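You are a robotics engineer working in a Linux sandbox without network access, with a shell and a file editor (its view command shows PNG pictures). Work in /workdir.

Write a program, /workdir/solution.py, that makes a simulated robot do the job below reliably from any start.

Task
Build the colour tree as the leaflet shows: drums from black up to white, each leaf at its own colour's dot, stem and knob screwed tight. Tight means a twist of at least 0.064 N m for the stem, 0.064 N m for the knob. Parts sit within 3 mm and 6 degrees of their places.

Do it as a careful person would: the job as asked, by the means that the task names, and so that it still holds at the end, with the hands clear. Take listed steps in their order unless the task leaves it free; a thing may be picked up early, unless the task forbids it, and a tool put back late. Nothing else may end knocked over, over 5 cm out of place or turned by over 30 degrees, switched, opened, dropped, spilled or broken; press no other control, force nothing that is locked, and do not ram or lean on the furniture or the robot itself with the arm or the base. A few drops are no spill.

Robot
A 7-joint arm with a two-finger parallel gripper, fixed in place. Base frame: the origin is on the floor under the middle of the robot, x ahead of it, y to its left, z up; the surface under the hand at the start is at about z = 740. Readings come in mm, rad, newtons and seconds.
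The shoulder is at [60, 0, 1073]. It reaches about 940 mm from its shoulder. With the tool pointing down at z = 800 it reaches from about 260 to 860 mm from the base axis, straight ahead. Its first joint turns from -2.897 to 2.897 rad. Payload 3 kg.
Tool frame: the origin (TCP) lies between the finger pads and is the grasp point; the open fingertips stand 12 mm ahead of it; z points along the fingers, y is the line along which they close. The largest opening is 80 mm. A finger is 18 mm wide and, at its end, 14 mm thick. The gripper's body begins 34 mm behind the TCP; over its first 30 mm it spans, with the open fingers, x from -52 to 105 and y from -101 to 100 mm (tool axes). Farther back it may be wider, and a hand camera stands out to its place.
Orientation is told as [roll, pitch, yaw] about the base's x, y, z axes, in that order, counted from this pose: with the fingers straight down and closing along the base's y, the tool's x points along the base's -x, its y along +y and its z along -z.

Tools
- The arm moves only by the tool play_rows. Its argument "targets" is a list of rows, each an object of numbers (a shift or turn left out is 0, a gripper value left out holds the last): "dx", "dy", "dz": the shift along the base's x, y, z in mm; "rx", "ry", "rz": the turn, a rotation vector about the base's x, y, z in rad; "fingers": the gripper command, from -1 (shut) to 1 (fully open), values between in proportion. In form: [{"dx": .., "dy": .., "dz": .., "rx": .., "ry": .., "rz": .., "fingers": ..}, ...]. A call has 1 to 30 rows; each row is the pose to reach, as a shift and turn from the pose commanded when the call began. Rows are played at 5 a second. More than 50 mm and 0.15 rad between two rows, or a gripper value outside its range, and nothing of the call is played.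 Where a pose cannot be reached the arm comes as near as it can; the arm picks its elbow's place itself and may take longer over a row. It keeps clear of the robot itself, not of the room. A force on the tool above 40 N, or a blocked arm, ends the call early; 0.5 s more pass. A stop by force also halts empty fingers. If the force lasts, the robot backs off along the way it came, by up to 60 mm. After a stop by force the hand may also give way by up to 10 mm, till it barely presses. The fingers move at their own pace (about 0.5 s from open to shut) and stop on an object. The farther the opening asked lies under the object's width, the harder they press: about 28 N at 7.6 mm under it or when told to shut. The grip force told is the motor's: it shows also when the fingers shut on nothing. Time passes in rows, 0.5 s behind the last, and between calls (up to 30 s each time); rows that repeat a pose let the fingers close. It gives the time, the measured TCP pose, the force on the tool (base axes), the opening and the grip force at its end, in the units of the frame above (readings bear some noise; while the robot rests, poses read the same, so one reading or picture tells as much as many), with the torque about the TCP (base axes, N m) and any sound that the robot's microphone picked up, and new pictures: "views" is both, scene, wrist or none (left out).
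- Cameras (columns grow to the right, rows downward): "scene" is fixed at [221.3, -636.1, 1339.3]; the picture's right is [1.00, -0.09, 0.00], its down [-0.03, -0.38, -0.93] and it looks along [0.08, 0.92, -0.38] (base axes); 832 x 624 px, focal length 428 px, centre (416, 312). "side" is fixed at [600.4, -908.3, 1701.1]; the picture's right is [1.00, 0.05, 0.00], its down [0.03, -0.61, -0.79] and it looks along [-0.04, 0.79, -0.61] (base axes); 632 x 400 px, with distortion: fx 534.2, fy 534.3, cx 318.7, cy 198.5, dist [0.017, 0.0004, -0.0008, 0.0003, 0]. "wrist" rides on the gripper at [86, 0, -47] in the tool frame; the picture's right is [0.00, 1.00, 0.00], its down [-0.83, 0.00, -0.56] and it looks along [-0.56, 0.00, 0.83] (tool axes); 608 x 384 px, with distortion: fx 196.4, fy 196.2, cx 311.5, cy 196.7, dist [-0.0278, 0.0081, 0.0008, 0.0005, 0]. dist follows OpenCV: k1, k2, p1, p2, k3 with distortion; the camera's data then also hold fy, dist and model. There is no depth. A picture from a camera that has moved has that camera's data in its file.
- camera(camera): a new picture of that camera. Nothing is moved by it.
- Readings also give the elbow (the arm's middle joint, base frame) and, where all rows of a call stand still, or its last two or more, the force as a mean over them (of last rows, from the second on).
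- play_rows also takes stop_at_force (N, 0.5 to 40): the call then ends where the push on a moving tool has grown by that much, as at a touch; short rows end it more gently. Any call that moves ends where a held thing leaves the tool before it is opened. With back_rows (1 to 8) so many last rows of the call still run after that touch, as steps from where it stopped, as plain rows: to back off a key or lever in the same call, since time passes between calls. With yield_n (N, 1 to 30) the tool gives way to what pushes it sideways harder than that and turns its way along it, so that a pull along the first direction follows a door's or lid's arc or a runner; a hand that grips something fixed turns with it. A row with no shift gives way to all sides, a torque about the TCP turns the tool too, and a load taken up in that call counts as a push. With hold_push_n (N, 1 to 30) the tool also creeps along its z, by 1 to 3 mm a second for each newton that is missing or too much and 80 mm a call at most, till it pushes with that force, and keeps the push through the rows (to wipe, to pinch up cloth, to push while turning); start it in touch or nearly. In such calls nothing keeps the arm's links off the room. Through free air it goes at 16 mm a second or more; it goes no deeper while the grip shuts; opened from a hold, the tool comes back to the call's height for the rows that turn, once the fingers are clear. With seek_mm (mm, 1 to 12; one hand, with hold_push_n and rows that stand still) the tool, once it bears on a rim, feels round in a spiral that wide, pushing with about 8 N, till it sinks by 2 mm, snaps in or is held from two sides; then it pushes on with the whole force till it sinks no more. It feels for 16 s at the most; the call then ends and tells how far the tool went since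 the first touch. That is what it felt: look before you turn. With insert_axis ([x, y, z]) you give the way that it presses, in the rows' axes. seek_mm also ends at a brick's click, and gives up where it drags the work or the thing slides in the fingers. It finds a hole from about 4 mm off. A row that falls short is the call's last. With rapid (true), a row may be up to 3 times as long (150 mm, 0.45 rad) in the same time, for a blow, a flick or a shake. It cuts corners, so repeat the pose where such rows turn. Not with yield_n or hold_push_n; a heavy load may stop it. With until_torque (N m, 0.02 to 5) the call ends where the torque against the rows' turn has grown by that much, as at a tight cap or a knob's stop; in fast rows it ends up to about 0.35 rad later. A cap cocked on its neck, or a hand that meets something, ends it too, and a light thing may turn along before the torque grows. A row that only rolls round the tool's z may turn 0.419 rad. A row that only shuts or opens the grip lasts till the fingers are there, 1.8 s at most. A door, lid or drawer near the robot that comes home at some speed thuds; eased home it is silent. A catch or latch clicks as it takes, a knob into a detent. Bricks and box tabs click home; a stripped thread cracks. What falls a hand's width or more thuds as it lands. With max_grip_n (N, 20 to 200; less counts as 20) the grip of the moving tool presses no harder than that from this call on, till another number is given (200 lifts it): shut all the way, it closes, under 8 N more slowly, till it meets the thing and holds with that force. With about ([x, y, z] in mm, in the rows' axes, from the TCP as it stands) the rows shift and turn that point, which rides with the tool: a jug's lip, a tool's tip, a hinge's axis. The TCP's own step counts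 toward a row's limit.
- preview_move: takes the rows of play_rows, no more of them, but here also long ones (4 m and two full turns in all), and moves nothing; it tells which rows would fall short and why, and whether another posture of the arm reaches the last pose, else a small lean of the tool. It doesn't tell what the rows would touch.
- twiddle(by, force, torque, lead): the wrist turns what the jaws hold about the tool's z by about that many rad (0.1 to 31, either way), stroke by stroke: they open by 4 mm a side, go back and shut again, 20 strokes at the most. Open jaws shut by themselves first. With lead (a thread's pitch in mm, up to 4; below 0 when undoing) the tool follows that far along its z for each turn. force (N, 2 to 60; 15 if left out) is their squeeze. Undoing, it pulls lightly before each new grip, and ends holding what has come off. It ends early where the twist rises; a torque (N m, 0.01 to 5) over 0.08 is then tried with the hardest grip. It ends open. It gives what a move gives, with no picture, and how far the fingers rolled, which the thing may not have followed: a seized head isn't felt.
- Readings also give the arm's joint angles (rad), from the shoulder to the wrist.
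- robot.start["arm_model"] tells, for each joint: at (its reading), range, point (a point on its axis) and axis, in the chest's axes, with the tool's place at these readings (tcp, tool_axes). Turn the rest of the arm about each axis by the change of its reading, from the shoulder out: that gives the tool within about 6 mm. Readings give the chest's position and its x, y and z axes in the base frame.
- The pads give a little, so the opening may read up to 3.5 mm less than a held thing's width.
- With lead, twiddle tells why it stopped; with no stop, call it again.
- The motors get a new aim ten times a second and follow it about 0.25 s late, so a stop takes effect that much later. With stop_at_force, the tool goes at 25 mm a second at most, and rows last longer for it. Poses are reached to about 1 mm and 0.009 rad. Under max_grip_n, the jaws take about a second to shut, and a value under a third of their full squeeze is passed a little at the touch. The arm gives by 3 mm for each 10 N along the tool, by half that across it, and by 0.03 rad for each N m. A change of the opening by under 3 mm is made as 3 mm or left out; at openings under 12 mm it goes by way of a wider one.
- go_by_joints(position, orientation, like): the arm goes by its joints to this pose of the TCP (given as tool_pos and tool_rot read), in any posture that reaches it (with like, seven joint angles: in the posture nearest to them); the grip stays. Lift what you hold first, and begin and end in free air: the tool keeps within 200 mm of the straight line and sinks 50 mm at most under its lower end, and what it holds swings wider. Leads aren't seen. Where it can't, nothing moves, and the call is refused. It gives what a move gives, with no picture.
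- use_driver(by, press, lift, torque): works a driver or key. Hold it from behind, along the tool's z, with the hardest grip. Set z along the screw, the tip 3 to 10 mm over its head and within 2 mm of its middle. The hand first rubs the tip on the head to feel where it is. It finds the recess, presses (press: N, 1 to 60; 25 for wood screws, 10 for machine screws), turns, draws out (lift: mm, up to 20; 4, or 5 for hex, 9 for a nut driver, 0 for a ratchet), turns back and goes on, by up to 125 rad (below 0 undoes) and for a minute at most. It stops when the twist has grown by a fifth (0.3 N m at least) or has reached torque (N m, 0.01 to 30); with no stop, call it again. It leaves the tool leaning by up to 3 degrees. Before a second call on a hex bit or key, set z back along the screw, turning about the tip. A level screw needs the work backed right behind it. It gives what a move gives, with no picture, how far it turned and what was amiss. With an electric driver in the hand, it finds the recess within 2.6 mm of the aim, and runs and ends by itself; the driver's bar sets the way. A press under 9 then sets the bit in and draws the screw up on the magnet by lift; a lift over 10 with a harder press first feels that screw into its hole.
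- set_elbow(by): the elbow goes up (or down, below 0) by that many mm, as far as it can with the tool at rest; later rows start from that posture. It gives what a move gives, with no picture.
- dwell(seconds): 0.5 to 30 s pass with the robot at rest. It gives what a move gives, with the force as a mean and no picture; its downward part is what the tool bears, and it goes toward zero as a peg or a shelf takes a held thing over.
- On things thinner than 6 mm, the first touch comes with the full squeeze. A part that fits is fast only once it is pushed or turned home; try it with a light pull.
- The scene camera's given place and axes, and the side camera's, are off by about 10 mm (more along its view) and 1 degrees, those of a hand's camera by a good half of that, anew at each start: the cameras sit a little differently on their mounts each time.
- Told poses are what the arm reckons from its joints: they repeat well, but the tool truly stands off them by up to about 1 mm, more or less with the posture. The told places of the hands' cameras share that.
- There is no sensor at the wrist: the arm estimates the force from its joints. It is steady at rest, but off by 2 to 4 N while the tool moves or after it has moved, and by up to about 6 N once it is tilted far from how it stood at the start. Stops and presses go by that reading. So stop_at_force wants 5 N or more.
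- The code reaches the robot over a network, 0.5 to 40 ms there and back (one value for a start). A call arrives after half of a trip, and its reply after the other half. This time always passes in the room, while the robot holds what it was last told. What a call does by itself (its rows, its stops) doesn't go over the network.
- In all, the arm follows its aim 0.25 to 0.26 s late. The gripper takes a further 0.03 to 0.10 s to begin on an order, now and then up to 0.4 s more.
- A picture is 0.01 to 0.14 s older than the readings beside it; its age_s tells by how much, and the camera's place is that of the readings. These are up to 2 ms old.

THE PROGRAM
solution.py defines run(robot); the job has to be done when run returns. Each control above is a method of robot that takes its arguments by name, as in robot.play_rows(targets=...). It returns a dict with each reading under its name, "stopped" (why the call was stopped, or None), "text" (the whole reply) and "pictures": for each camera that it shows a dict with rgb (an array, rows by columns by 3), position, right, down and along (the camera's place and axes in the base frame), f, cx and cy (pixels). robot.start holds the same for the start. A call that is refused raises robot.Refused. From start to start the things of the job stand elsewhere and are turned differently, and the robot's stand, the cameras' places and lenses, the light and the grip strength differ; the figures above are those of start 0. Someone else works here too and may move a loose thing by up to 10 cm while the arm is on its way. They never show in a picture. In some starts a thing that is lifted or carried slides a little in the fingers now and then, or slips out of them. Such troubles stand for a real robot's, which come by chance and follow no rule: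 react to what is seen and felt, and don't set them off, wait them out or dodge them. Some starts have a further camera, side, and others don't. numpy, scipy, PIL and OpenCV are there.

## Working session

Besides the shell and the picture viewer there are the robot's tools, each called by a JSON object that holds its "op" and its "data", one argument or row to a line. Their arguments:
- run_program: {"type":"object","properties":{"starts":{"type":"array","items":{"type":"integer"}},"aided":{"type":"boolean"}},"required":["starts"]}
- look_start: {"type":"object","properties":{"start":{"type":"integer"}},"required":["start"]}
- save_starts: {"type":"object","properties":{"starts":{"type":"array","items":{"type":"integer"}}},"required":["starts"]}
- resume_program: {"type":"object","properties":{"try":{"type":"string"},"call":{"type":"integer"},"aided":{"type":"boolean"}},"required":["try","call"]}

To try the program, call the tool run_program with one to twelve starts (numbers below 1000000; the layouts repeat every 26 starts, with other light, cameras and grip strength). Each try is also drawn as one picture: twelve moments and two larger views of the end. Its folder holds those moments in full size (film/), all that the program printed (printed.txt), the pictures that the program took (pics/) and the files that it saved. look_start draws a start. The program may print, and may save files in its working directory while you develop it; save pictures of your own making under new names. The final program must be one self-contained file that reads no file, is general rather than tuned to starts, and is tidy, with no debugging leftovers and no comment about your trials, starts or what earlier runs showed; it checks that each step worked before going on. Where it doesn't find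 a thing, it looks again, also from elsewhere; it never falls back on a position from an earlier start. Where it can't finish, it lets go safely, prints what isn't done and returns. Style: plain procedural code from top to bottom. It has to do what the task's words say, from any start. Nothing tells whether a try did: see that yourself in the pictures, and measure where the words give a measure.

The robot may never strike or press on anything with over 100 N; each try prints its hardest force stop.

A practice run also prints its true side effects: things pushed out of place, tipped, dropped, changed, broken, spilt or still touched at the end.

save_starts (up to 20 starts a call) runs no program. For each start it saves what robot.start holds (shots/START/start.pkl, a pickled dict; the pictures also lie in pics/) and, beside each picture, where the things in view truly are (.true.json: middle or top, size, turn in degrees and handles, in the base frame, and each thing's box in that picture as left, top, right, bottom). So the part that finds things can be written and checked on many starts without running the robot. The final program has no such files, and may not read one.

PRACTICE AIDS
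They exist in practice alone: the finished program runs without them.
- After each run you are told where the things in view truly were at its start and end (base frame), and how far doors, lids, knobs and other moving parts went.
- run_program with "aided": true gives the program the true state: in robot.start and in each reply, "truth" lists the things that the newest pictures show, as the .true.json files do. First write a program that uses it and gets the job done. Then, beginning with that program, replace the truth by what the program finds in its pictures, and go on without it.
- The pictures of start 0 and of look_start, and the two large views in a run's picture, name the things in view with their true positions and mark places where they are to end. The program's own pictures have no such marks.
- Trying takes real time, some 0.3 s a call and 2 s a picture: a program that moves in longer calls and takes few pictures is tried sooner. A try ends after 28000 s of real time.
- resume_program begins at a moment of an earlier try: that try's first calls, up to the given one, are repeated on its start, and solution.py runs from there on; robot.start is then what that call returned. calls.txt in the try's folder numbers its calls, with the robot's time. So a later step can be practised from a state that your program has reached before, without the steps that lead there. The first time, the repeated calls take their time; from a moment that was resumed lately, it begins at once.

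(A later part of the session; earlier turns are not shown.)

{"op": "run_program", "data": {
  "starts": [101,102,103],
  "aided": true
}}

```text
start 101: the program ran to its end; ended at 504 s after 226 calls; force stops 0; side effects: none; picture: runs/059_start101/film.png
truly, at the start (base frame, mm): red colour leaf middle [800.0, 225.0, 813.0], turned -115.0 degrees; orange colour leaf middle [422.0, 583.0, 813.0], turned -119.0 degrees; yellow colour leaf middle [869.0, 193.0, 813.0], turned -115.0 degrees; lime colour leaf middle [521.0, 527.0, 813.0], turned -119.0 degrees; green colour leaf middle [389.0, 602.0, 813.0], turned -119.0 degrees; teal colour leaf middle [838.0, 217.0, 813.0], turned -115.0 degrees; light blue colour leaf middle [488.0, 546.0, 813.0], turned -119.0 degrees; dark blue colour leaf middle [903.0, 177.0, 813.0], turned -115.0 degrees; purple colour leaf middle [765.0, 241.0, 813.0], turned -115.0 degrees; pink colour leaf middle [455.0, 565.0, 813.0], turned -119.0 degrees; black drum middle [696.0, 23.0, 752.0], turned -147.0 degrees; dark grey drum middle [380.0, 265.0, 752.0], turned 45.0 degrees; mid grey drum middle [329.0, 422.0, 752.0], turned -158.0 degrees; pale grey drum middle [622.0, 85.0, 752.0], turned 81.0 degrees; white drum middle [252.0, 456.0, 752.0], turned 40.0 degrees; crown disc middle [755.0, -47.0, 747.0], turned 15.0 degrees
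truly, at the end (base frame, mm): red colour leaf middle [800.0, 225.0, 813.0], turned -115.0 degrees; orange colour leaf middle [422.0, 583.0, 813.0], turned -119.0 degrees; yellow colour leaf middle [869.0, 193.0, 813.0], turned -115.0 degrees; lime colour leaf middle [521.0, 527.0, 813.0], turned -119.0 degrees; green colour leaf middle [389.0, 602.0, 813.0], turned -119.0 degrees; teal colour leaf middle [838.0, 217.0, 813.0], turned -115.0 degrees; light blue colour leaf middle [488.0, 546.0, 813.0], turned -119.0 degrees; dark blue colour leaf middle [903.0, 177.0, 813.0], turned -115.0 degrees; purple colour leaf middle [765.0, 241.0, 813.0], turned -115.0 degrees; pink colour leaf middle [455.0, 565.0, 813.0], turned -119.0 degrees; black drum middle [754.0, 111.0, 752.0], turned -141.0 degrees; dark grey drum middle [380.0, 265.0, 752.0], turned 45.0 degrees; mid grey drum middle [329.0, 422.0, 752.0], turned -158.0 degrees; pale grey drum middle [606.0, 91.0, 752.0], turned 75.0 degrees; white drum middle [214.0, 472.0, 752.0], turned -140.0 degrees; crown disc middle [755.0, -47.0, 747.0], turned 15.0 degrees
OK white drum 432.6 39.5 0.0
OK black drum 489.6 37.8 0.0

start 102: the program ran to its end; ended at 819 s after 351 calls; force stops 0; side effects: none; picture: runs/059_start102/film.png
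truly, at the start (base frame, mm): red colour leaf middle [831.0, 118.0, 813.0], turned -117.0 degrees; orange colour leaf middle [505.0, 492.0, 813.0], turned -135.0 degrees; yellow colour leaf middle [898.0, 84.0, 813.0], turned -117.0 degrees; lime colour leaf middle [586.0, 411.0, 813.0], turned -135.0 degrees; green colour leaf middle [478.0, 519.0, 813.0], turned -135.0 degrees; teal colour leaf middle [868.0, 109.0, 813.0], turned -117.0 degrees; light blue colour leaf middle [559.0, 438.0, 813.0], turned -135.0 degrees; dark blue colour leaf middle [932.0, 66.0, 813.0], turned -117.0 degrees; purple colour leaf middle [797.0, 136.0, 813.0], turned -117.0 degrees; pink colour leaf middle [532.0, 465.0, 813.0], turned -135.0 degrees; black drum middle [629.0, 42.0, 752.0], turned 69.0 degrees; dark grey drum middle [427.0, 253.0, 752.0], turned 5.0 degrees; mid grey drum middle [274.0, 357.0, 752.0], turned -97.0 degrees; pale grey drum middle [713.0, 5.0, 752.0], turned 85.0 degrees; white drum middle [418.0, 356.0, 752.0], turned 60.0 degrees; crown disc middle [875.0, -130.0, 747.0], turned 146.0 degrees
truly, at the end (base frame, mm): red colour leaf middle [831.0, 118.0, 813.0], turned -117.0 degrees; orange colour leaf middle [505.0, 492.0, 813.0], turned -135.0 degrees; yellow colour leaf middle [898.0, 84.0, 813.0], turned -117.0 degrees; lime colour leaf middle [586.0, 411.0, 813.0], turned -135.0 degrees; green colour leaf middle [478.0, 519.0, 813.0], turned -135.0 degrees; teal colour leaf middle [868.0, 109.0, 813.0], turned -117.0 degrees; light blue colour leaf middle [559.0, 438.0, 813.0], turned -135.0 degrees; dark blue colour leaf middle [932.0, 66.0, 813.0], turned -117.0 degrees; purple colour leaf middle [797.0, 136.0, 813.0], turned -117.0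 degrees; pink colour leaf middle [532.0, 465.0, 813.0], turned -135.0 degrees; black drum middle [629.0, 42.0, 752.0], turned 69.0 degrees; dark grey drum middle [244.0, 481.0, 752.0], turned -31.0 degrees; mid grey drum middle [274.0, 357.0, 752.0], turned -97.0 degrees; pale grey drum middle [713.0, 5.0, 752.0], turned 85.0 degrees; white drum middle [464.0, 281.0, 752.0], turned -61.0 degrees; crown disc middle [875.0, -130.0, 747.0], turned 146.0 degrees
OK dark grey drum 440.9 39.6 0.0
OK white drum 804.7 39.4 0.0

start 103: the program ran to its end; ended at 591 s after 265 calls; force stops 0; side effects: none; picture: runs/059_start103/film.png
truly, at the start (base frame, mm): red colour leaf middle [665.0, -335.0, 813.0], turned -171.0 degrees; orange colour leaf middle [609.0, 140.0, 813.0], turned 150.0 degrees; yellow colour leaf middle [677.0, -410.0, 813.0], turned -171.0 degrees; lime colour leaf middle [552.0, 42.0, 813.0], turned 150.0 degrees; green colour leaf middle [628.0, 173.0, 813.0], turned 150.0 degrees; teal colour leaf middle [680.0, -371.0, 813.0], turned -171.0 degrees; light blue colour leaf middle [571.0, 75.0, 813.0], turned 150.0 degrees; dark blue colour leaf middle [684.0, -447.0, 813.0], turned -171.0 degrees; purple colour leaf middle [659.0, -297.0, 813.0], turned -171.0 degrees; pink colour leaf middle [590.0, 108.0, 813.0], turned 150.0 degrees; black drum middle [500.0, -389.0, 752.0], turned -153.0 degrees; dark grey drum middle [412.0, -9.0, 752.0], turned -174.0 degrees; mid grey drum middle [474.0, 270.0, 752.0], turned 4.0 degrees; pale grey drum middle [569.0, -305.0, 752.0], turned -40.0 degrees; white drum middle [414.0, 114.0, 752.0], turned 108.0 degrees; crown disc middle [416.0, -374.0, 747.0], turned 92.0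 degrees
truly, at the end (base frame, mm): red colour leaf middle [665.0, -335.0, 813.0], turned -171.0 degrees; orange colour leaf middle [609.0, 140.0, 813.0], turned 150.0 degrees; yellow colour leaf middle [677.0, -410.0, 813.0], turned -171.0 degrees; lime colour leaf middle [552.0, 42.0, 813.0], turned 150.0 degrees; green colour leaf middle [628.0, 173.0, 813.0], turned 150.0 degrees; teal colour leaf middle [680.0, -371.0, 813.0], turned -171.0 degrees; light blue colour leaf middle [571.0, 75.0, 813.0], turned 150.0 degrees; dark blue colour leaf middle [684.0, -447.0, 813.0], turned -171.0 degrees; purple colour leaf middle [659.0, -297.0, 813.0], turned -171.0 degrees; pink colour leaf middle [590.0, 108.0, 813.0], turned 150.0 degrees; black drum middle [430.0, -250.0, 752.0], turned -10.0 degrees; dark grey drum middle [412.0, -9.0, 752.0], turned -174.0 degrees; mid grey drum middle [550.0, -510.0, 752.0], turned -93.0 degrees; pale grey drum middle [569.0, -305.0, 752.0], turned -40.0 degrees; white drum middle [414.0, 114.0, 752.0], turned 108.0 degrees; crown disc middle [416.0, -374.0, 747.0], turned 92.0 degrees
OK mid grey drum 220.0 38.1 0.0
OK black drum 577.2 38.1 0.0
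```

```bash
cd /workdir && python3 mkclean.py && python3 -m py_compile solution.py && wc solution.py && md5sum solution.py
```

```text
unused globals: ['run']
unused in fit_stem {'name'}
unused in fit_knob {'name'}
job stored only: set() loaded only: set()
long: []
blank runs: 0 trailing: 0 lines 2271
  2271  14768 111681 solution.py
360c31ba6c22a363b6adb7abef72ab69  solution.py
```

```bash
cd /workdir && cp solution.py dev/clean_v2.py && cp -r src dev/src_bak10 && sed -n 1,520p solution.py
```

```text
"""Builds the colour tree: stem, five drums, ten leaves, crown disc and knob.

Everything is found with the wrist camera, which is first calibrated on the dots of the base.
Lengths are in mm and angles in rad. A hand attitude is (yaw, pitch, roll): at zero pitch and
roll the fingers point down, and the camera looks from behind them along the yaw.
"""
from itertools import product
from types import SimpleNamespace

import cv2
import numpy as np
from scipy.ndimage import distance_transform_edt, gaussian_filter1d, map_coordinates
from scipy.optimize import least_squares, linear_sum_assignment
from scipy.spatial import cKDTree
from scipy.spatial.transform import Rotation

TABLE = 740.0
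BASE_TOP, BASE_RADIUS = TABLE + 24, 104.0
DOT_Z, DOT_RING, DOT_RADIUS = BASE_TOP + 0.4, 98.0, 5.25
DOTS = {  # counter-clockwise round the base, with their usual look
    'green': (25, 81, 37), 'teal': (21, 100, 101), 'light blue': (32, 113, 165),
    'dark blue': (30, 48, 107), 'purple': (85, 48, 109), 'pink': (175, 56, 100),
    'red': (144, 18, 6), 'orange': (162, 67, 6), 'yellow': (154, 123, 11), 'lime': (91, 111, 16)}
DOT_ANGLES = np.arange(10) * np.pi / 5
LEAVES = {  # in the leaflet's order, with the cells of each row from the top down
    'light blue': (3, 5, 4, 3, 2), 'teal': (3, 4, 4, 3, 2), 'green': (3, 4, 5, 3, 2),
    'dark blue': (3, 3, 4, 5, 4), 'lime': (4, 5, 3, 2, 1), 'purple': (3, 4, 4, 5, 3),
    'yellow': (5, 4, 3, 2, 1), 'pink': (4, 5, 4, 3, 2), 'red': (3, 4, 5, 4, 2),
    'orange': (3, 5, 4, 2, 1)}

CELL, ROW, FOOT_LENGTH, LEAF_HEIGHT, LEAF_HALF = 17.0, 24.0, 68.0, 133.0, 2.0
RACK_FLOOR, RACK_TOP, RACK_PITCH = TABLE + 6, TABLE + 26, 38.0
SLOT_FLOOR, SLOT_START = BASE_TOP - 14, 22.5
DRUMS = ('black drum', 'dark grey drum', 'mid grey drum', 'pale grey drum', 'white drum')
DRUM_HEIGHT = 24.0
STACK_TOP, STEM_SHOULDER, STEM_TIP = BASE_TOP + 120, BASE_TOP + 134, BASE_TOP + 145.8
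STEM_HALF, HOLDER_FLOOR = 79.0, 8.0  # half the stem's length; how high its foot stands in the holder
PINCH = np.array([3.0, 0.0, 8.0])  # where the pads pinch a thin rod, in the tool's frame
STEM_OUTLINE = np.array(  # along the stem and across it, then a step outward across and along
    [(along, side * 5.5, side * 1.6, 0) for along in range(-63, 64, 9) for side in (-1, 1)]
    + [(end * along, side * across, side * out, end * (1.6 - out)) for end in (-1, 1) for side in (-1, 1)
       for along, across, out in ((67, 4.5, 0), (71, 3.2, 1.6), (76, 3.2, 1.6), (79, 1, 0))])
KINDS = {'stem': 'holder', **dict.fromkeys(DRUMS, 'drum'), 'crown': 'crown', 'knob': 'knob'}
SHAPES = {  # outlines of the round parts as (radius, height); the stem stands in a holder
    'drum': ((19.8, 0), (19.8, 24)), 'knob': ((13.9, 0), (15.1, 13.5), (13.4, 19), (7, 23)),
    'holder': ((25.5, 0), (25.5, 20)), 'crown': ((35.8, 0), (35.8, 3.5))}
CIRCLES = {'drum': ((19.8, 24), (6.2, 24)), 'crown': ((14, 14), (6.3, 14)), 'knob': (), 'holder': ()}  # edges on top
BULKS = {'drum': (19.8, 24), 'crown': (35.8, 3.5), 'knob': (14.5, 21)}  # radius, length
KNOB_PROFILE = ((14.8, -10.5), (14.8, 3), (13.4, 8), (7, 11.5))  # radius, height over its middle
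TINTS = {  # logs of green and blue to red, against the table's
    'drum': (0.25, 0.63), 'crown': (-0.1, -0.4), 'knob': (0.25, 0.63)}
GRIPS = {'holder': (137, 11), 'drum': (15, 38), 'crown': (17, 27), 'knob': (16, 28)}  # height, width
LEAF_GRIP, GRIP_OUT = 118.0, 37.0  # from a leaf's foot, and from its straight edge
FACE_GRIP = np.diag([1.0, -1.0, -1.0])  # the tool's axes in a leaf's frame
LOOSE_GRIP = 6.5  # an opening that keeps a leaf upright without holding it
OVERHANG, SIDE_LIFT = 38.0, 170.0  # a flat leaf's top beyond the table's edge, and its lift from there
TWIST, THREAD_TURNS = 0.1, {'stem': 4, 'knob': 6}  # N m; turns from the first thread to tight
SWEEP = (  # a part's way over a rim that it bears on, as (sideways, up, tilt)
    (0, 3, 0), (-1.5, 3, 0.05), (-3, 3, 0.1), (-3, 2, 0.15), (-3, 0.5, 0.15), (-3, -0.5, 0.15),
    (-2, -1, 0.15), (-1, -1.2, 0.15), (0, -1.2, 0.15), (1, -1.5, 0.15), (2, -1.7, 0.15), (2, -1.7, 0.15),
    (1, -2, 0.12), (1, -2, 0.09), (1, -2, 0.06), (1, -2, 0.03), (1, -2, 0), (0, -2.5, 0), (0, -2.5, 0))

SHOULDER = np.array([60.0, 0.0, 1073.0])
CAMERA_IN_TOOL = np.array([85.8, 0.0, -46.8])
CAMERA_AXIS = np.array([-0.562, 0.0, 0.827])
FINGER = [(x, out, z, 5) for x in (-4, 4) for out in (5, 9) for z in (7, 0)] + [  # balls (x, out, z, radius)
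    (0, -4, 5, 4), (0, 10, -10, 10), (0, 13, -22, 13)]
HAND = [(0, y, z, 28) for y in range(-76, 77, 19) for z in (-59, -90)] + [  # balls (x, y, z, radius)
    (88, 0, -52, 22), (55, 0, -72, 14), (-34, 0, -56, 18), (0, 0, -135, 52), (0, 0, -200, 70)]
UP = np.array([0.0, 0.0, 1.0])
CLEAR, HIGH = TABLE + 215, TABLE + 335  # heights that clear the tree, and also the leaflet
PITCHES = np.arange(-9, 10) * 0.09  # at which a round part may be gripped
SPARE = 20.0  # of the arm's reach, which is kept in hand

job = SimpleNamespace()  # what is known of the robot and the table


class Stuck(Exception):
    """A step can't be finished."""


# ---------------------------------------------------------------- geometry and pictures

def wrap(angle):
    return (angle + np.pi) % (2 * np.pi) - np.pi


def heading(angle):
    """Level unit vector(s) at that angle."""
    return np.stack([np.cos(angle), np.sin(angle), np.zeros_like(angle)], -1)


def at_height(p, z):
    return np.array([p[0], p[1], z], float)


def azimuth(p):
    return np.arctan2(p[1] - SHOULDER[1], p[0] - SHOULDER[0])


def apart(p, q):
    return np.hypot(p[0] - q[0], p[1] - q[1])


def dot(a, b):
    return np.sum(a * b, -1)


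def turned(rotvec):
    return Rotation.from_rotvec(rotvec).as_matrix()


def turn_between(axes, other):
    return Rotation.from_matrix(other @ axes.T).as_rotvec()


def tool_axes(attitude):
    return Rotation.from_euler('xyz', np.asarray(attitude, float)[..., ::-1]).as_matrix() @ np.diag([-1.0, 1.0, -1.0])


def attitude_of(axes):
    return Rotation.from_matrix(axes @ np.diag([-1.0, 1.0, -1.0])).as_euler('xyz')[..., ::-1]


def placed(pose, points):
    """Points given in the frame of a pose (origin, axes), as they lie in the room."""
    return pose[0] + np.asarray(points, float) @ pose[1].T


def view_of(reply):
    """The wrist picture of a reply, with the camera's data and the tool's pose."""
    c = reply['pictures']['wrist']
    tcp, tool = np.array(reply['tool_pos'], float), tool_axes(np.array(reply['tool_rot'])[::-1])
    return SimpleNamespace(
        rgb=np.asarray(c['rgb'], np.float32), place=tcp + tool @ CAMERA_IN_TOOL,
        axes=np.array([c['right'], c['down'], c['along']], float),
        focal=np.array([c['f'], c.get('fy', c['f'])]), centre=np.array([c['cx'], c['cy']]),
        dist=np.array(c.get('dist', np.zeros(5)), float), tcp=tcp, tool=tool, opening=reply['opening'])


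def camera_pose(view, mount=None):
    """The camera's place and axes, corrected for how it truly sits on its mount."""
    mount = job.mount if mount is None else mount
    return view.place + mount[:3] @ view.axes + mount[6] * UP, turned(mount[3:6]).T @ view.axes


def project(view, points, mount=None):
    """Pixels of points; what lies behind or far beside the camera lands outside the picture."""
    place, axes = camera_pose(view, mount)
    q = (np.asarray(points, float) - place) @ axes.T
    depth = np.maximum(q[..., 2], 1e-3)
    x, y = np.clip(q[..., 0] / depth, -3, 3), np.clip(q[..., 1] / depth, -3, 3)
    k1, k2, p1, p2, k3 = view.dist
    r = x * x + y * y
    g = 1 + r * (k1 + r * (k2 + r * k3))
    return view.centre + view.focal * np.stack([x * g + 2 * p1 * x * y + p2 * (r + 2 * x * x),
                                                y * g + p1 * (r + 2 * y * y) + 2 * p2 * x * y], -1)


def in_sight(view, points):
    """Which points lie in the picture and are not behind the robot's own hand."""
    uv = project(view, points)
    rows, columns = view.rgb.shape[:2]
    framed = (uv[..., 0] > 2) & (uv[..., 0] < columns - 3) & (uv[..., 1] > 2) & (uv[..., 1] < rows - 45)
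    eye = (camera_pose(view)[0] - view.tcp) @ view.tool
    ray = (np.asarray(points, float) - view.tcp) @ view.tool - eye
    for x in (-12.0, 0.0, 12.0):
        t = (x - eye[0]) / np.minimum(ray[..., 0], -1e-6)
        side = np.abs(eye[1] + t * ray[..., 1]) - view.opening / 2
        z = eye[2] + t * ray[..., 2]
        framed &= ~((t < 1) & (z < 15) & (side > -3) & (side < 19 + np.clip(8 - z, 0, 40)))
    return framed


def pixel_rays(view):
    """All pixels of a view, and about the ways in which they look."""
    pixels = np.stack(np.meshgrid(*map(np.arange, view.rgb.shape[1::-1])), -1)
    rays = np.concatenate([(pixels - view.centre) / view.focal, np.ones_like(pixels[..., :1])], -1)
    return pixels, rays @ camera_pose(view)[1]


def sample(image, uv):
    """Picture values at an array of pixels."""
    flat = np.asarray(uv, np.float32).reshape(-1, 2)
    padded = np.concatenate([flat, np.zeros((-len(flat) % 512, 2), np.float32)]).reshape(-1, 512, 2)
    values = cv2.remap(image, padded[..., 0], padded[..., 1], cv2.INTER_LINEAR, borderMode=cv2.BORDER_REPLICATE)
    return values.reshape(-1, *image.shape[2:])[:len(flat)].reshape(np.shape(uv)[:-1] + image.shape[2:])


def colours_at(view, points):
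    return sample(view.rgb, project(view, points))


def level_grid(middle, half, step):
    """A square of points on the level plane through middle; columns run along x, rows along y."""
    ticks = np.arange(-half, half + step / 2, step)
    x, y = np.meshgrid(ticks, ticks)
    return np.asarray(middle, float) + np.stack([x, y, np.zeros_like(x)], -1)


def blurred(image, sigma):
    return cv2.GaussianBlur(np.asarray(image, np.float32), (0, 0), sigma)


def shifted(image, dx, dy):
    """The image as read dx columns and dy rows further on."""
    return cv2.warpAffine(image, np.array([[1.0, 0, -dx], [0, 1.0, -dy]]), image.shape[1::-1])


def evolve(cost, trials, spread, generations):
    """The row of least cost, bred from the best of the trials by ever smaller chance steps."""
    chance = np.random.default_rng(0)
    for generation in range(generations):
        best = trials[np.argsort(cost(trials))[:30]]
        steps = chance.normal(size=(300, len(spread))) * spread * 0.86 ** generation
        trials = np.concatenate([best, np.repeat(best, 10, 0) + steps])
    return best[0]


def tint(rgb):
    """Colour without its brightness."""
    rgb = np.asarray(rgb, np.float32) + 6
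    return rgb / np.linalg.norm(rgb, axis=-1, keepdims=True)


# ---------------------------------------------------------------- moving

def note(reply, aim=None):
    """Keeps the newest readings, and the pose last commanded: aim, or else the one read."""
    job.reply, job.opening = reply, reply['opening']
    job.tcp = np.array(reply['tool_pos'], float)
    job.tool = tool_axes(np.array(reply['tool_rot'])[::-1])
    job.attitude = attitude_of(job.tool)
    around = azimuth(job.tcp) - reply['joint angles'][6]
    job.attitude[0] = around + wrap(job.attitude[0] - around)
    job.aim = aim or (job.tcp, job.tool)
    return reply['stopped']


def within_wrist_range(attitude, p):
    """The same attitude, its yaw counted so that the wrist can take it at p."""
    middle = azimuth(p) + np.pi / 4
    return np.array([middle + wrap(attitude[0] - middle), attitude[1], attitude[2]])


def spare_reach(p, attitude):
    """How many mm the arm has left before it is stretched out, at that pose or at each of many."""
    along = tool_axes(attitude)[..., 2]
    to_wrist = np.asarray(p) - 207 * along - SHOULDER
    lengthwise = np.sum(to_wrist * along, -1)
    crosswise = np.linalg.norm(to_wrist - lengthwise[..., None] * along, axis=-1)
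    return 717 - np.hypot(lengthwise, crosswise - 88)


def wrist_angles(p, tools):
    """About how far the last three joints are turned at each of many poses, with the elbow up."""
    along = tools[:, :, 2]
    wrist = flange = p - 207 * along - SHOULDER
    for _ in range(3):
        outward, length = heading(np.arctan2(wrist[:, 1], wrist[:, 0])), np.linalg.norm(wrist, axis=1)
        at_wrist = np.arccos(np.clip((length ** 2 + 47620) / (786 * length), -1, 1))
        slope = (np.arccos(-wrist[:, 2] / length) - at_wrist - 0.21)[:, None]
        forearm, level = np.sin(slope) * outward - np.cos(slope) * UP, np.cross(UP, outward)
        inward, aside = dot(np.cross(forearm, along), level), dot(along, level)
        way = np.where((inward < 0) & (np.abs(aside) < 0.3), -1, 1)
        hinge = way[:, None] * np.cross(forearm, along) + 0.05 * level
        wrist = flange + 88 * np.cross(hinge, along) / np.linalg.norm(hinge, axis=1, keepdims=True)
    roll = np.arctan2(dot(hinge, tools[:, :, 0]), dot(hinge, tools[:, :, 1]))
    return (np.arctan2(way * aside, way * inward + 0.05), way * np.arccos(dot(forearm, along)),
            wrap(roll + np.pi / 4) - np.pi / 4)


def spare_room(p, tools):
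    """How far the arm is from its limits at each of many poses; 1 rad of the wrist counts as 100 mm."""
    _, bend, roll = wrist_angles(p, tools)
    return np.min([spare_reach(p, attitude_of(tools)) - SPARE, 100 * (bend + 0.55),
                   100 * (2.8 - np.abs(roll + np.pi / 4))], 0)


def drawn_in(p, attitude):
    """The place p, drawn toward the robot as far as the arm's reach asks."""
    while spare_reach(p, attitude) < 12 and apart(p, SHOULDER) > 300:
        p = p - 2 * heading(azimuth(p))
    return p


def finger_command(opening):
    return float(np.clip(opening / 40 - 1, -1, 1))


def in_steps(poses):
    """The poses, with more put in wherever a step is too long for one row."""
    steps = [job.aim]
    for p, axes in poses:
        last, last_axes = steps[-1]
        shift, turn = p - last, turn_between(last_axes, axes)
        count = 1 + int(max(np.linalg.norm(shift) / 47, np.linalg.norm(turn) / 0.133))
        steps += [(last + t * shift, turned(t * turn) @ last_axes) for t in np.arange(1, count + 1) / count]
    return steps[1:]


def play(poses, opening=None, picture=False, **options):
    """Plays a list of (position, tool axes); tells why it was stopped, if it was."""
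    poses = in_steps(poses)
    for first in range(0, len(poses), 30):
        part, rows = poses[first:first + 30], []
        for p, axes in part:
            values = np.r_[p - job.aim[0], turn_between(job.aim[1], axes)]
            rows.append(dict(zip(('dx', 'dy', 'dz', 'rx', 'ry', 'rz'), map(float, values))))
            if opening is not None:
                rows[-1]['fingers'] = finger_command(opening)
        if picture and first + 30 >= len(poses):
            options['views'] = 'wrist'
        stopped = note(job.robot.play_rows(targets=rows, **options))
        error, twist = job.tcp - p, turn_between(axes, job.tool)
        if stopped or np.linalg.norm(error) > 5 or np.linalg.norm(twist) > 0.04:
            return stopped or 'short'
        trust = 0.0 if 'stop_at_force' in options else 0.4
        job.aim = (p + trust * error, turned(trust * twist) @ axes)
    return None


def path(p, attitude, step, swing, far):
    """Poses in even steps from the tool's pose to another; shorter ones with the arm stretched."""
    shift, turn = np.asarray(p, float) - job.tcp, np.asarray(attitude, float) - job.attitude
    count = max(1, np.ceil(np.linalg.norm(shift) / step), np.ceil(np.linalg.norm(turn) / swing))
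    poses, t = [], 0.0
    while t < 1 - 1e-6:
        spare = spare_reach(job.tcp + shift * t, job.attitude + turn * t)
        t = min(1.0, t + np.clip(spare / 60, min(1.0, 8 / step), 1) / count)
        place, way = job.tcp + shift * t, job.attitude + turn * t
        poses.append((drawn_in(place, way) if far else place, tool_axes(way)))
    return poses


def move(p, attitude=None, step=45.0, swing=0.13, rest=0, far=False, **options):
    """Goes straight to a pose and rests there for so many rows; tells why it was stopped, if it was.

    With far, the hand may turn the long way round, and its way bends toward the robot where it is out of reach.
    """
    attitude = job.attitude if attitude is None else np.asarray(attitude, float)
    if not far:
        attitude = job.attitude + wrap(attitude - job.attitude)
    for _ in range(4):
        poses = path(p, attitude, step, swing, far)
        stopped = play(poses + poses[-1:] * rest, **options)
        if stopped != 'short':
            break
        step, swing = step / 2, swing / 2
    return stopped


def go(pose, **options):
    return move(pose[0], attitude_of(pose[1]), **options)


def take_posture(p, attitude):
    """Goes by the joints to a pose, in the posture that has the elbow over the hand."""
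    joints, tool = job.reply['joint angles'], tool_axes(attitude)
    like = [azimuth(p - 207 * tool[:, 2]), joints[1], 0.0, joints[3], *np.ravel(wrist_angles(p[None], tool[None]))]
    try:
        note(job.robot.go_by_joints(position=p.tolist(), orientation=list(wrap(np.array(attitude[::-1]))), like=like))
    except job.robot.Refused:
        note(job.robot.set_elbow(by=100))


def raise_elbow():
    """Brings an elbow that has wandered sideways back over the hand."""
    joints = job.reply['joint angles']
    needless = -3.6 < wrist_angles(job.tcp[None], job.tool[None])[2][0] < 2.03
    if abs(joints[2]) > (0.3 if needless else 2.5):
        if abs(joints[1] * joints[2]) > 0.2:
            move(job.tcp + 50 * abs(joints[1] * joints[2]) * UP)
        take_posture(job.tcp, job.attitude)


def travel(p, attitude, clear=HIGH, **options):
    """Goes to a pose by way of the height clear, where nothing stands in the way."""
    attitude = within_wrist_range(attitude, p)
    for _ in range(2):
        stopped = job.tcp[2] < clear - 5 and move(at_height(job.tcp, clear), far=True)
        stopped = stopped or move(at_height(p, max(p[2], clear)), attitude, far=True)
        if stopped != 'short':
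            break
        toward = azimuth(job.tcp)
        take_posture(at_height(SHOULDER + 500 * heading(toward), HIGH + 60), (toward, 0.0, 0.0))
    raise_elbow()
    return stopped or move(p, attitude, rest=2, **options)


def set_fingers(opening):
    note(job.robot.play_rows(targets=[{'fingers': finger_command(opening)}] * 2), job.aim)
    return job.opening


def snapshot():
    """A picture from where the hand is now."""
    if 'wrist' not in (job.reply.get('pictures') or {}):
        note(job.robot.play_rows(targets=[{}], views='wrist'), job.aim)
    return view_of(job.reply)


def look_from(p, attitude, **options):
    travel(p, attitude, picture=True, **options)
    return snapshot()


def look_at(target, distance, attitude, **options):
    """A picture from that distance, with the target a little before the picture's middle."""
    axes = tool_axes(np.asarray(attitude, float))
    aim = turned([0, 0.2, 0]) @ CAMERA_AXIS
    return look_from(drawn_in(target - axes @ (CAMERA_IN_TOOL + aim * distance), attitude), attitude, **options)


def look_round(angle, radius, pitch=0.2):
    """A picture from high up, looking outward from the robot at that azimuth."""
    p = at_height(SHOULDER + radius * heading(angle), HIGH)
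    return look_from(p, (angle, pitch, 0), opening=80)


def look_all_round(middle):
    """Five pictures of a place, from high up and from all sides."""
    attitudes = [(azimuth(middle) + turn, 0, 0) for turn in (3.1, 1.9, 0.7, -0.5, -1.7)]
    return [look_from(drawn_in(at_height(middle - 90 * heading(attitude[0]), HIGH), attitude), attitude, opening=80)
            for attitude in attitudes]


# ---------------------------------------------------------------- the base and the camera's mount

def dot_places(base):
    """Middles of the ten dots of a base at (x, y, angle of the first dot)."""
    return at_height(base, DOT_Z) + DOT_RING * heading(base[2] + DOT_ANGLES)


def search_base(view, middle, half, last=None):
    """The best match for a ring of ten dots with a dark slot leading to each: (score, base).

    The dots' colours tell how it is turned; in doubt, it has turned little from the angle last.
    """
    step = 2.0
    grid = level_grid(at_height(middle, DOT_Z), half, step)
    seen = cv2.erode(in_sight(view, grid).astype(np.uint8), np.ones((5, 5)))
    image = np.log(colours_at(view, grid) + 12)
    dots = np.minimum(np.linalg.norm(blurred(image, 1.2) - blurred(image, 3.5), axis=2), 0.25) * seen
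    grey = image.mean(2)
    slots = np.clip(blurred(grey, 3) - blurred(grey, 0.7), -0.15, 0.15) * seen
    slots = blurred(slots, 0.7)
    best = (-np.inf, None)
    for angle in np.arange(18) * np.pi / 90:
        score = np.zeros_like(dots)
        for way in angle + DOT_ANGLES:
            on, off = heading(way)[:2] / step, heading(way + np.pi / 10)[:2] / step
            score += shifted(dots, *on * DOT_RING) - shifted(dots, *off * 85)
            for radius in (45, 62, 79):
                score += 0.5 * (shifted(slots, *on * radius) - shifted(slots, *off * radius))
        peak = np.unravel_index(score.argmax(), score.shape)
        if score[peak] > best[0]:
            best = (score[peak], np.array([*grid[peak][:2], angle]))
    score, base = best
    found, usual = tint(colours_at(view, dot_places(base))), tint(list(DOTS.values()))
    match = np.array([np.maximum(np.sum(np.roll(found, -k, 0) * usual, 1), 0.9).sum() for k in range(10)])
    if last is not None:
        match += 0.12 * (np.abs(wrap(base[2] + DOT_ANGLES - last)) < np.pi / 10)
    base[2] += DOT_ANGLES[np.argmax(match)]
    return score * (max(match) > 9.45), base


def search_base_uncalibrated(view, middle, half, depths):
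    """The same for a camera that may sit any of those depths further forward; job.mount keeps the best."""
    found = []
    for depth in depths:
        job.mount = depth * np.eye(7)[2]
        found.append((*search_base(view, middle, half), job.mount))
    score, base, job.mount = max(found, key=lambda option: option[0])
    return score, base


def locate_dot(view, guess):
    """The middle of the dot near guess, or None if no whole dot is seen there."""
    step = 0.4
    offsets = level_grid(np.zeros(3), 9.2, step)
    radius = np.linalg.norm(offsets, axis=2)
    middle = np.array(guess, float)
    for turn in range(6):
        if not in_sight(view, middle + offsets[::23, ::23] * 0.7).all():
            return None
        image = colours_at(view, middle + offsets)
        inner = np.median(image[radius < 3], 0)
        outer = np.median(image[(radius > 6.5) & (radius < 8)], 0)
        contrast = np.linalg.norm(inner - outer) + 1e-3
        weight = np.clip((0.65 - np.linalg.norm(image - inner, axis=2) / contrast) / 0.3, 0, 1)
        weight = weight * (radius < (9 if turn < 2 else 6.8)) + 1e-9
        middle = middle + np.tensordot(weight, offsets) / weight.sum()
    size = np.sqrt(weight.sum() / np.pi) * step
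    return middle if contrast > 18 and abs(size - DOT_RADIUS) < 0.8 else None


def dots_in(view, base):
    """Numbers and places of the dots that a view shows near where they are expected."""
    found = [(k, locate_dot(view, p)) for k, p in enumerate(dot_places(base))]
    found = [(k, p) for k, p in found if p is not None]
    return np.array([k for k, _ in found], int), np.array([p for _, p in found]).reshape(-1, 3)


def calibrate(views, base):
    """Finds how the camera sits on its mount, and the base, from the dots in several views."""
    sightings = []
    for view in views:
        score, rough = search_base_uncalibrated(view, base, 135, range(-24, 25, 8))
        if score > 1.2:
            numbers, places = dots_in(view, rough)
            sightings.append((view, numbers, project(view, places)))
    if sum(len(numbers) >= 5 for _, numbers, _ in sightings) < 4:
        return None

    def misfit(x):
        errors = [(project(view, dot_places(x[:3])[numbers], x[3:]) - uv).ravel() for view, numbers, uv in sightings]
        return np.concatenate(errors + [x[3:] * [0.02, 0.02, 0.02, 10, 10, 10, 0.4]])

    fit = least_squares(misfit, np.r_[base, np.zeros(7)], loss='soft_l1', f_scale=0.3, x_scale='jac')
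```

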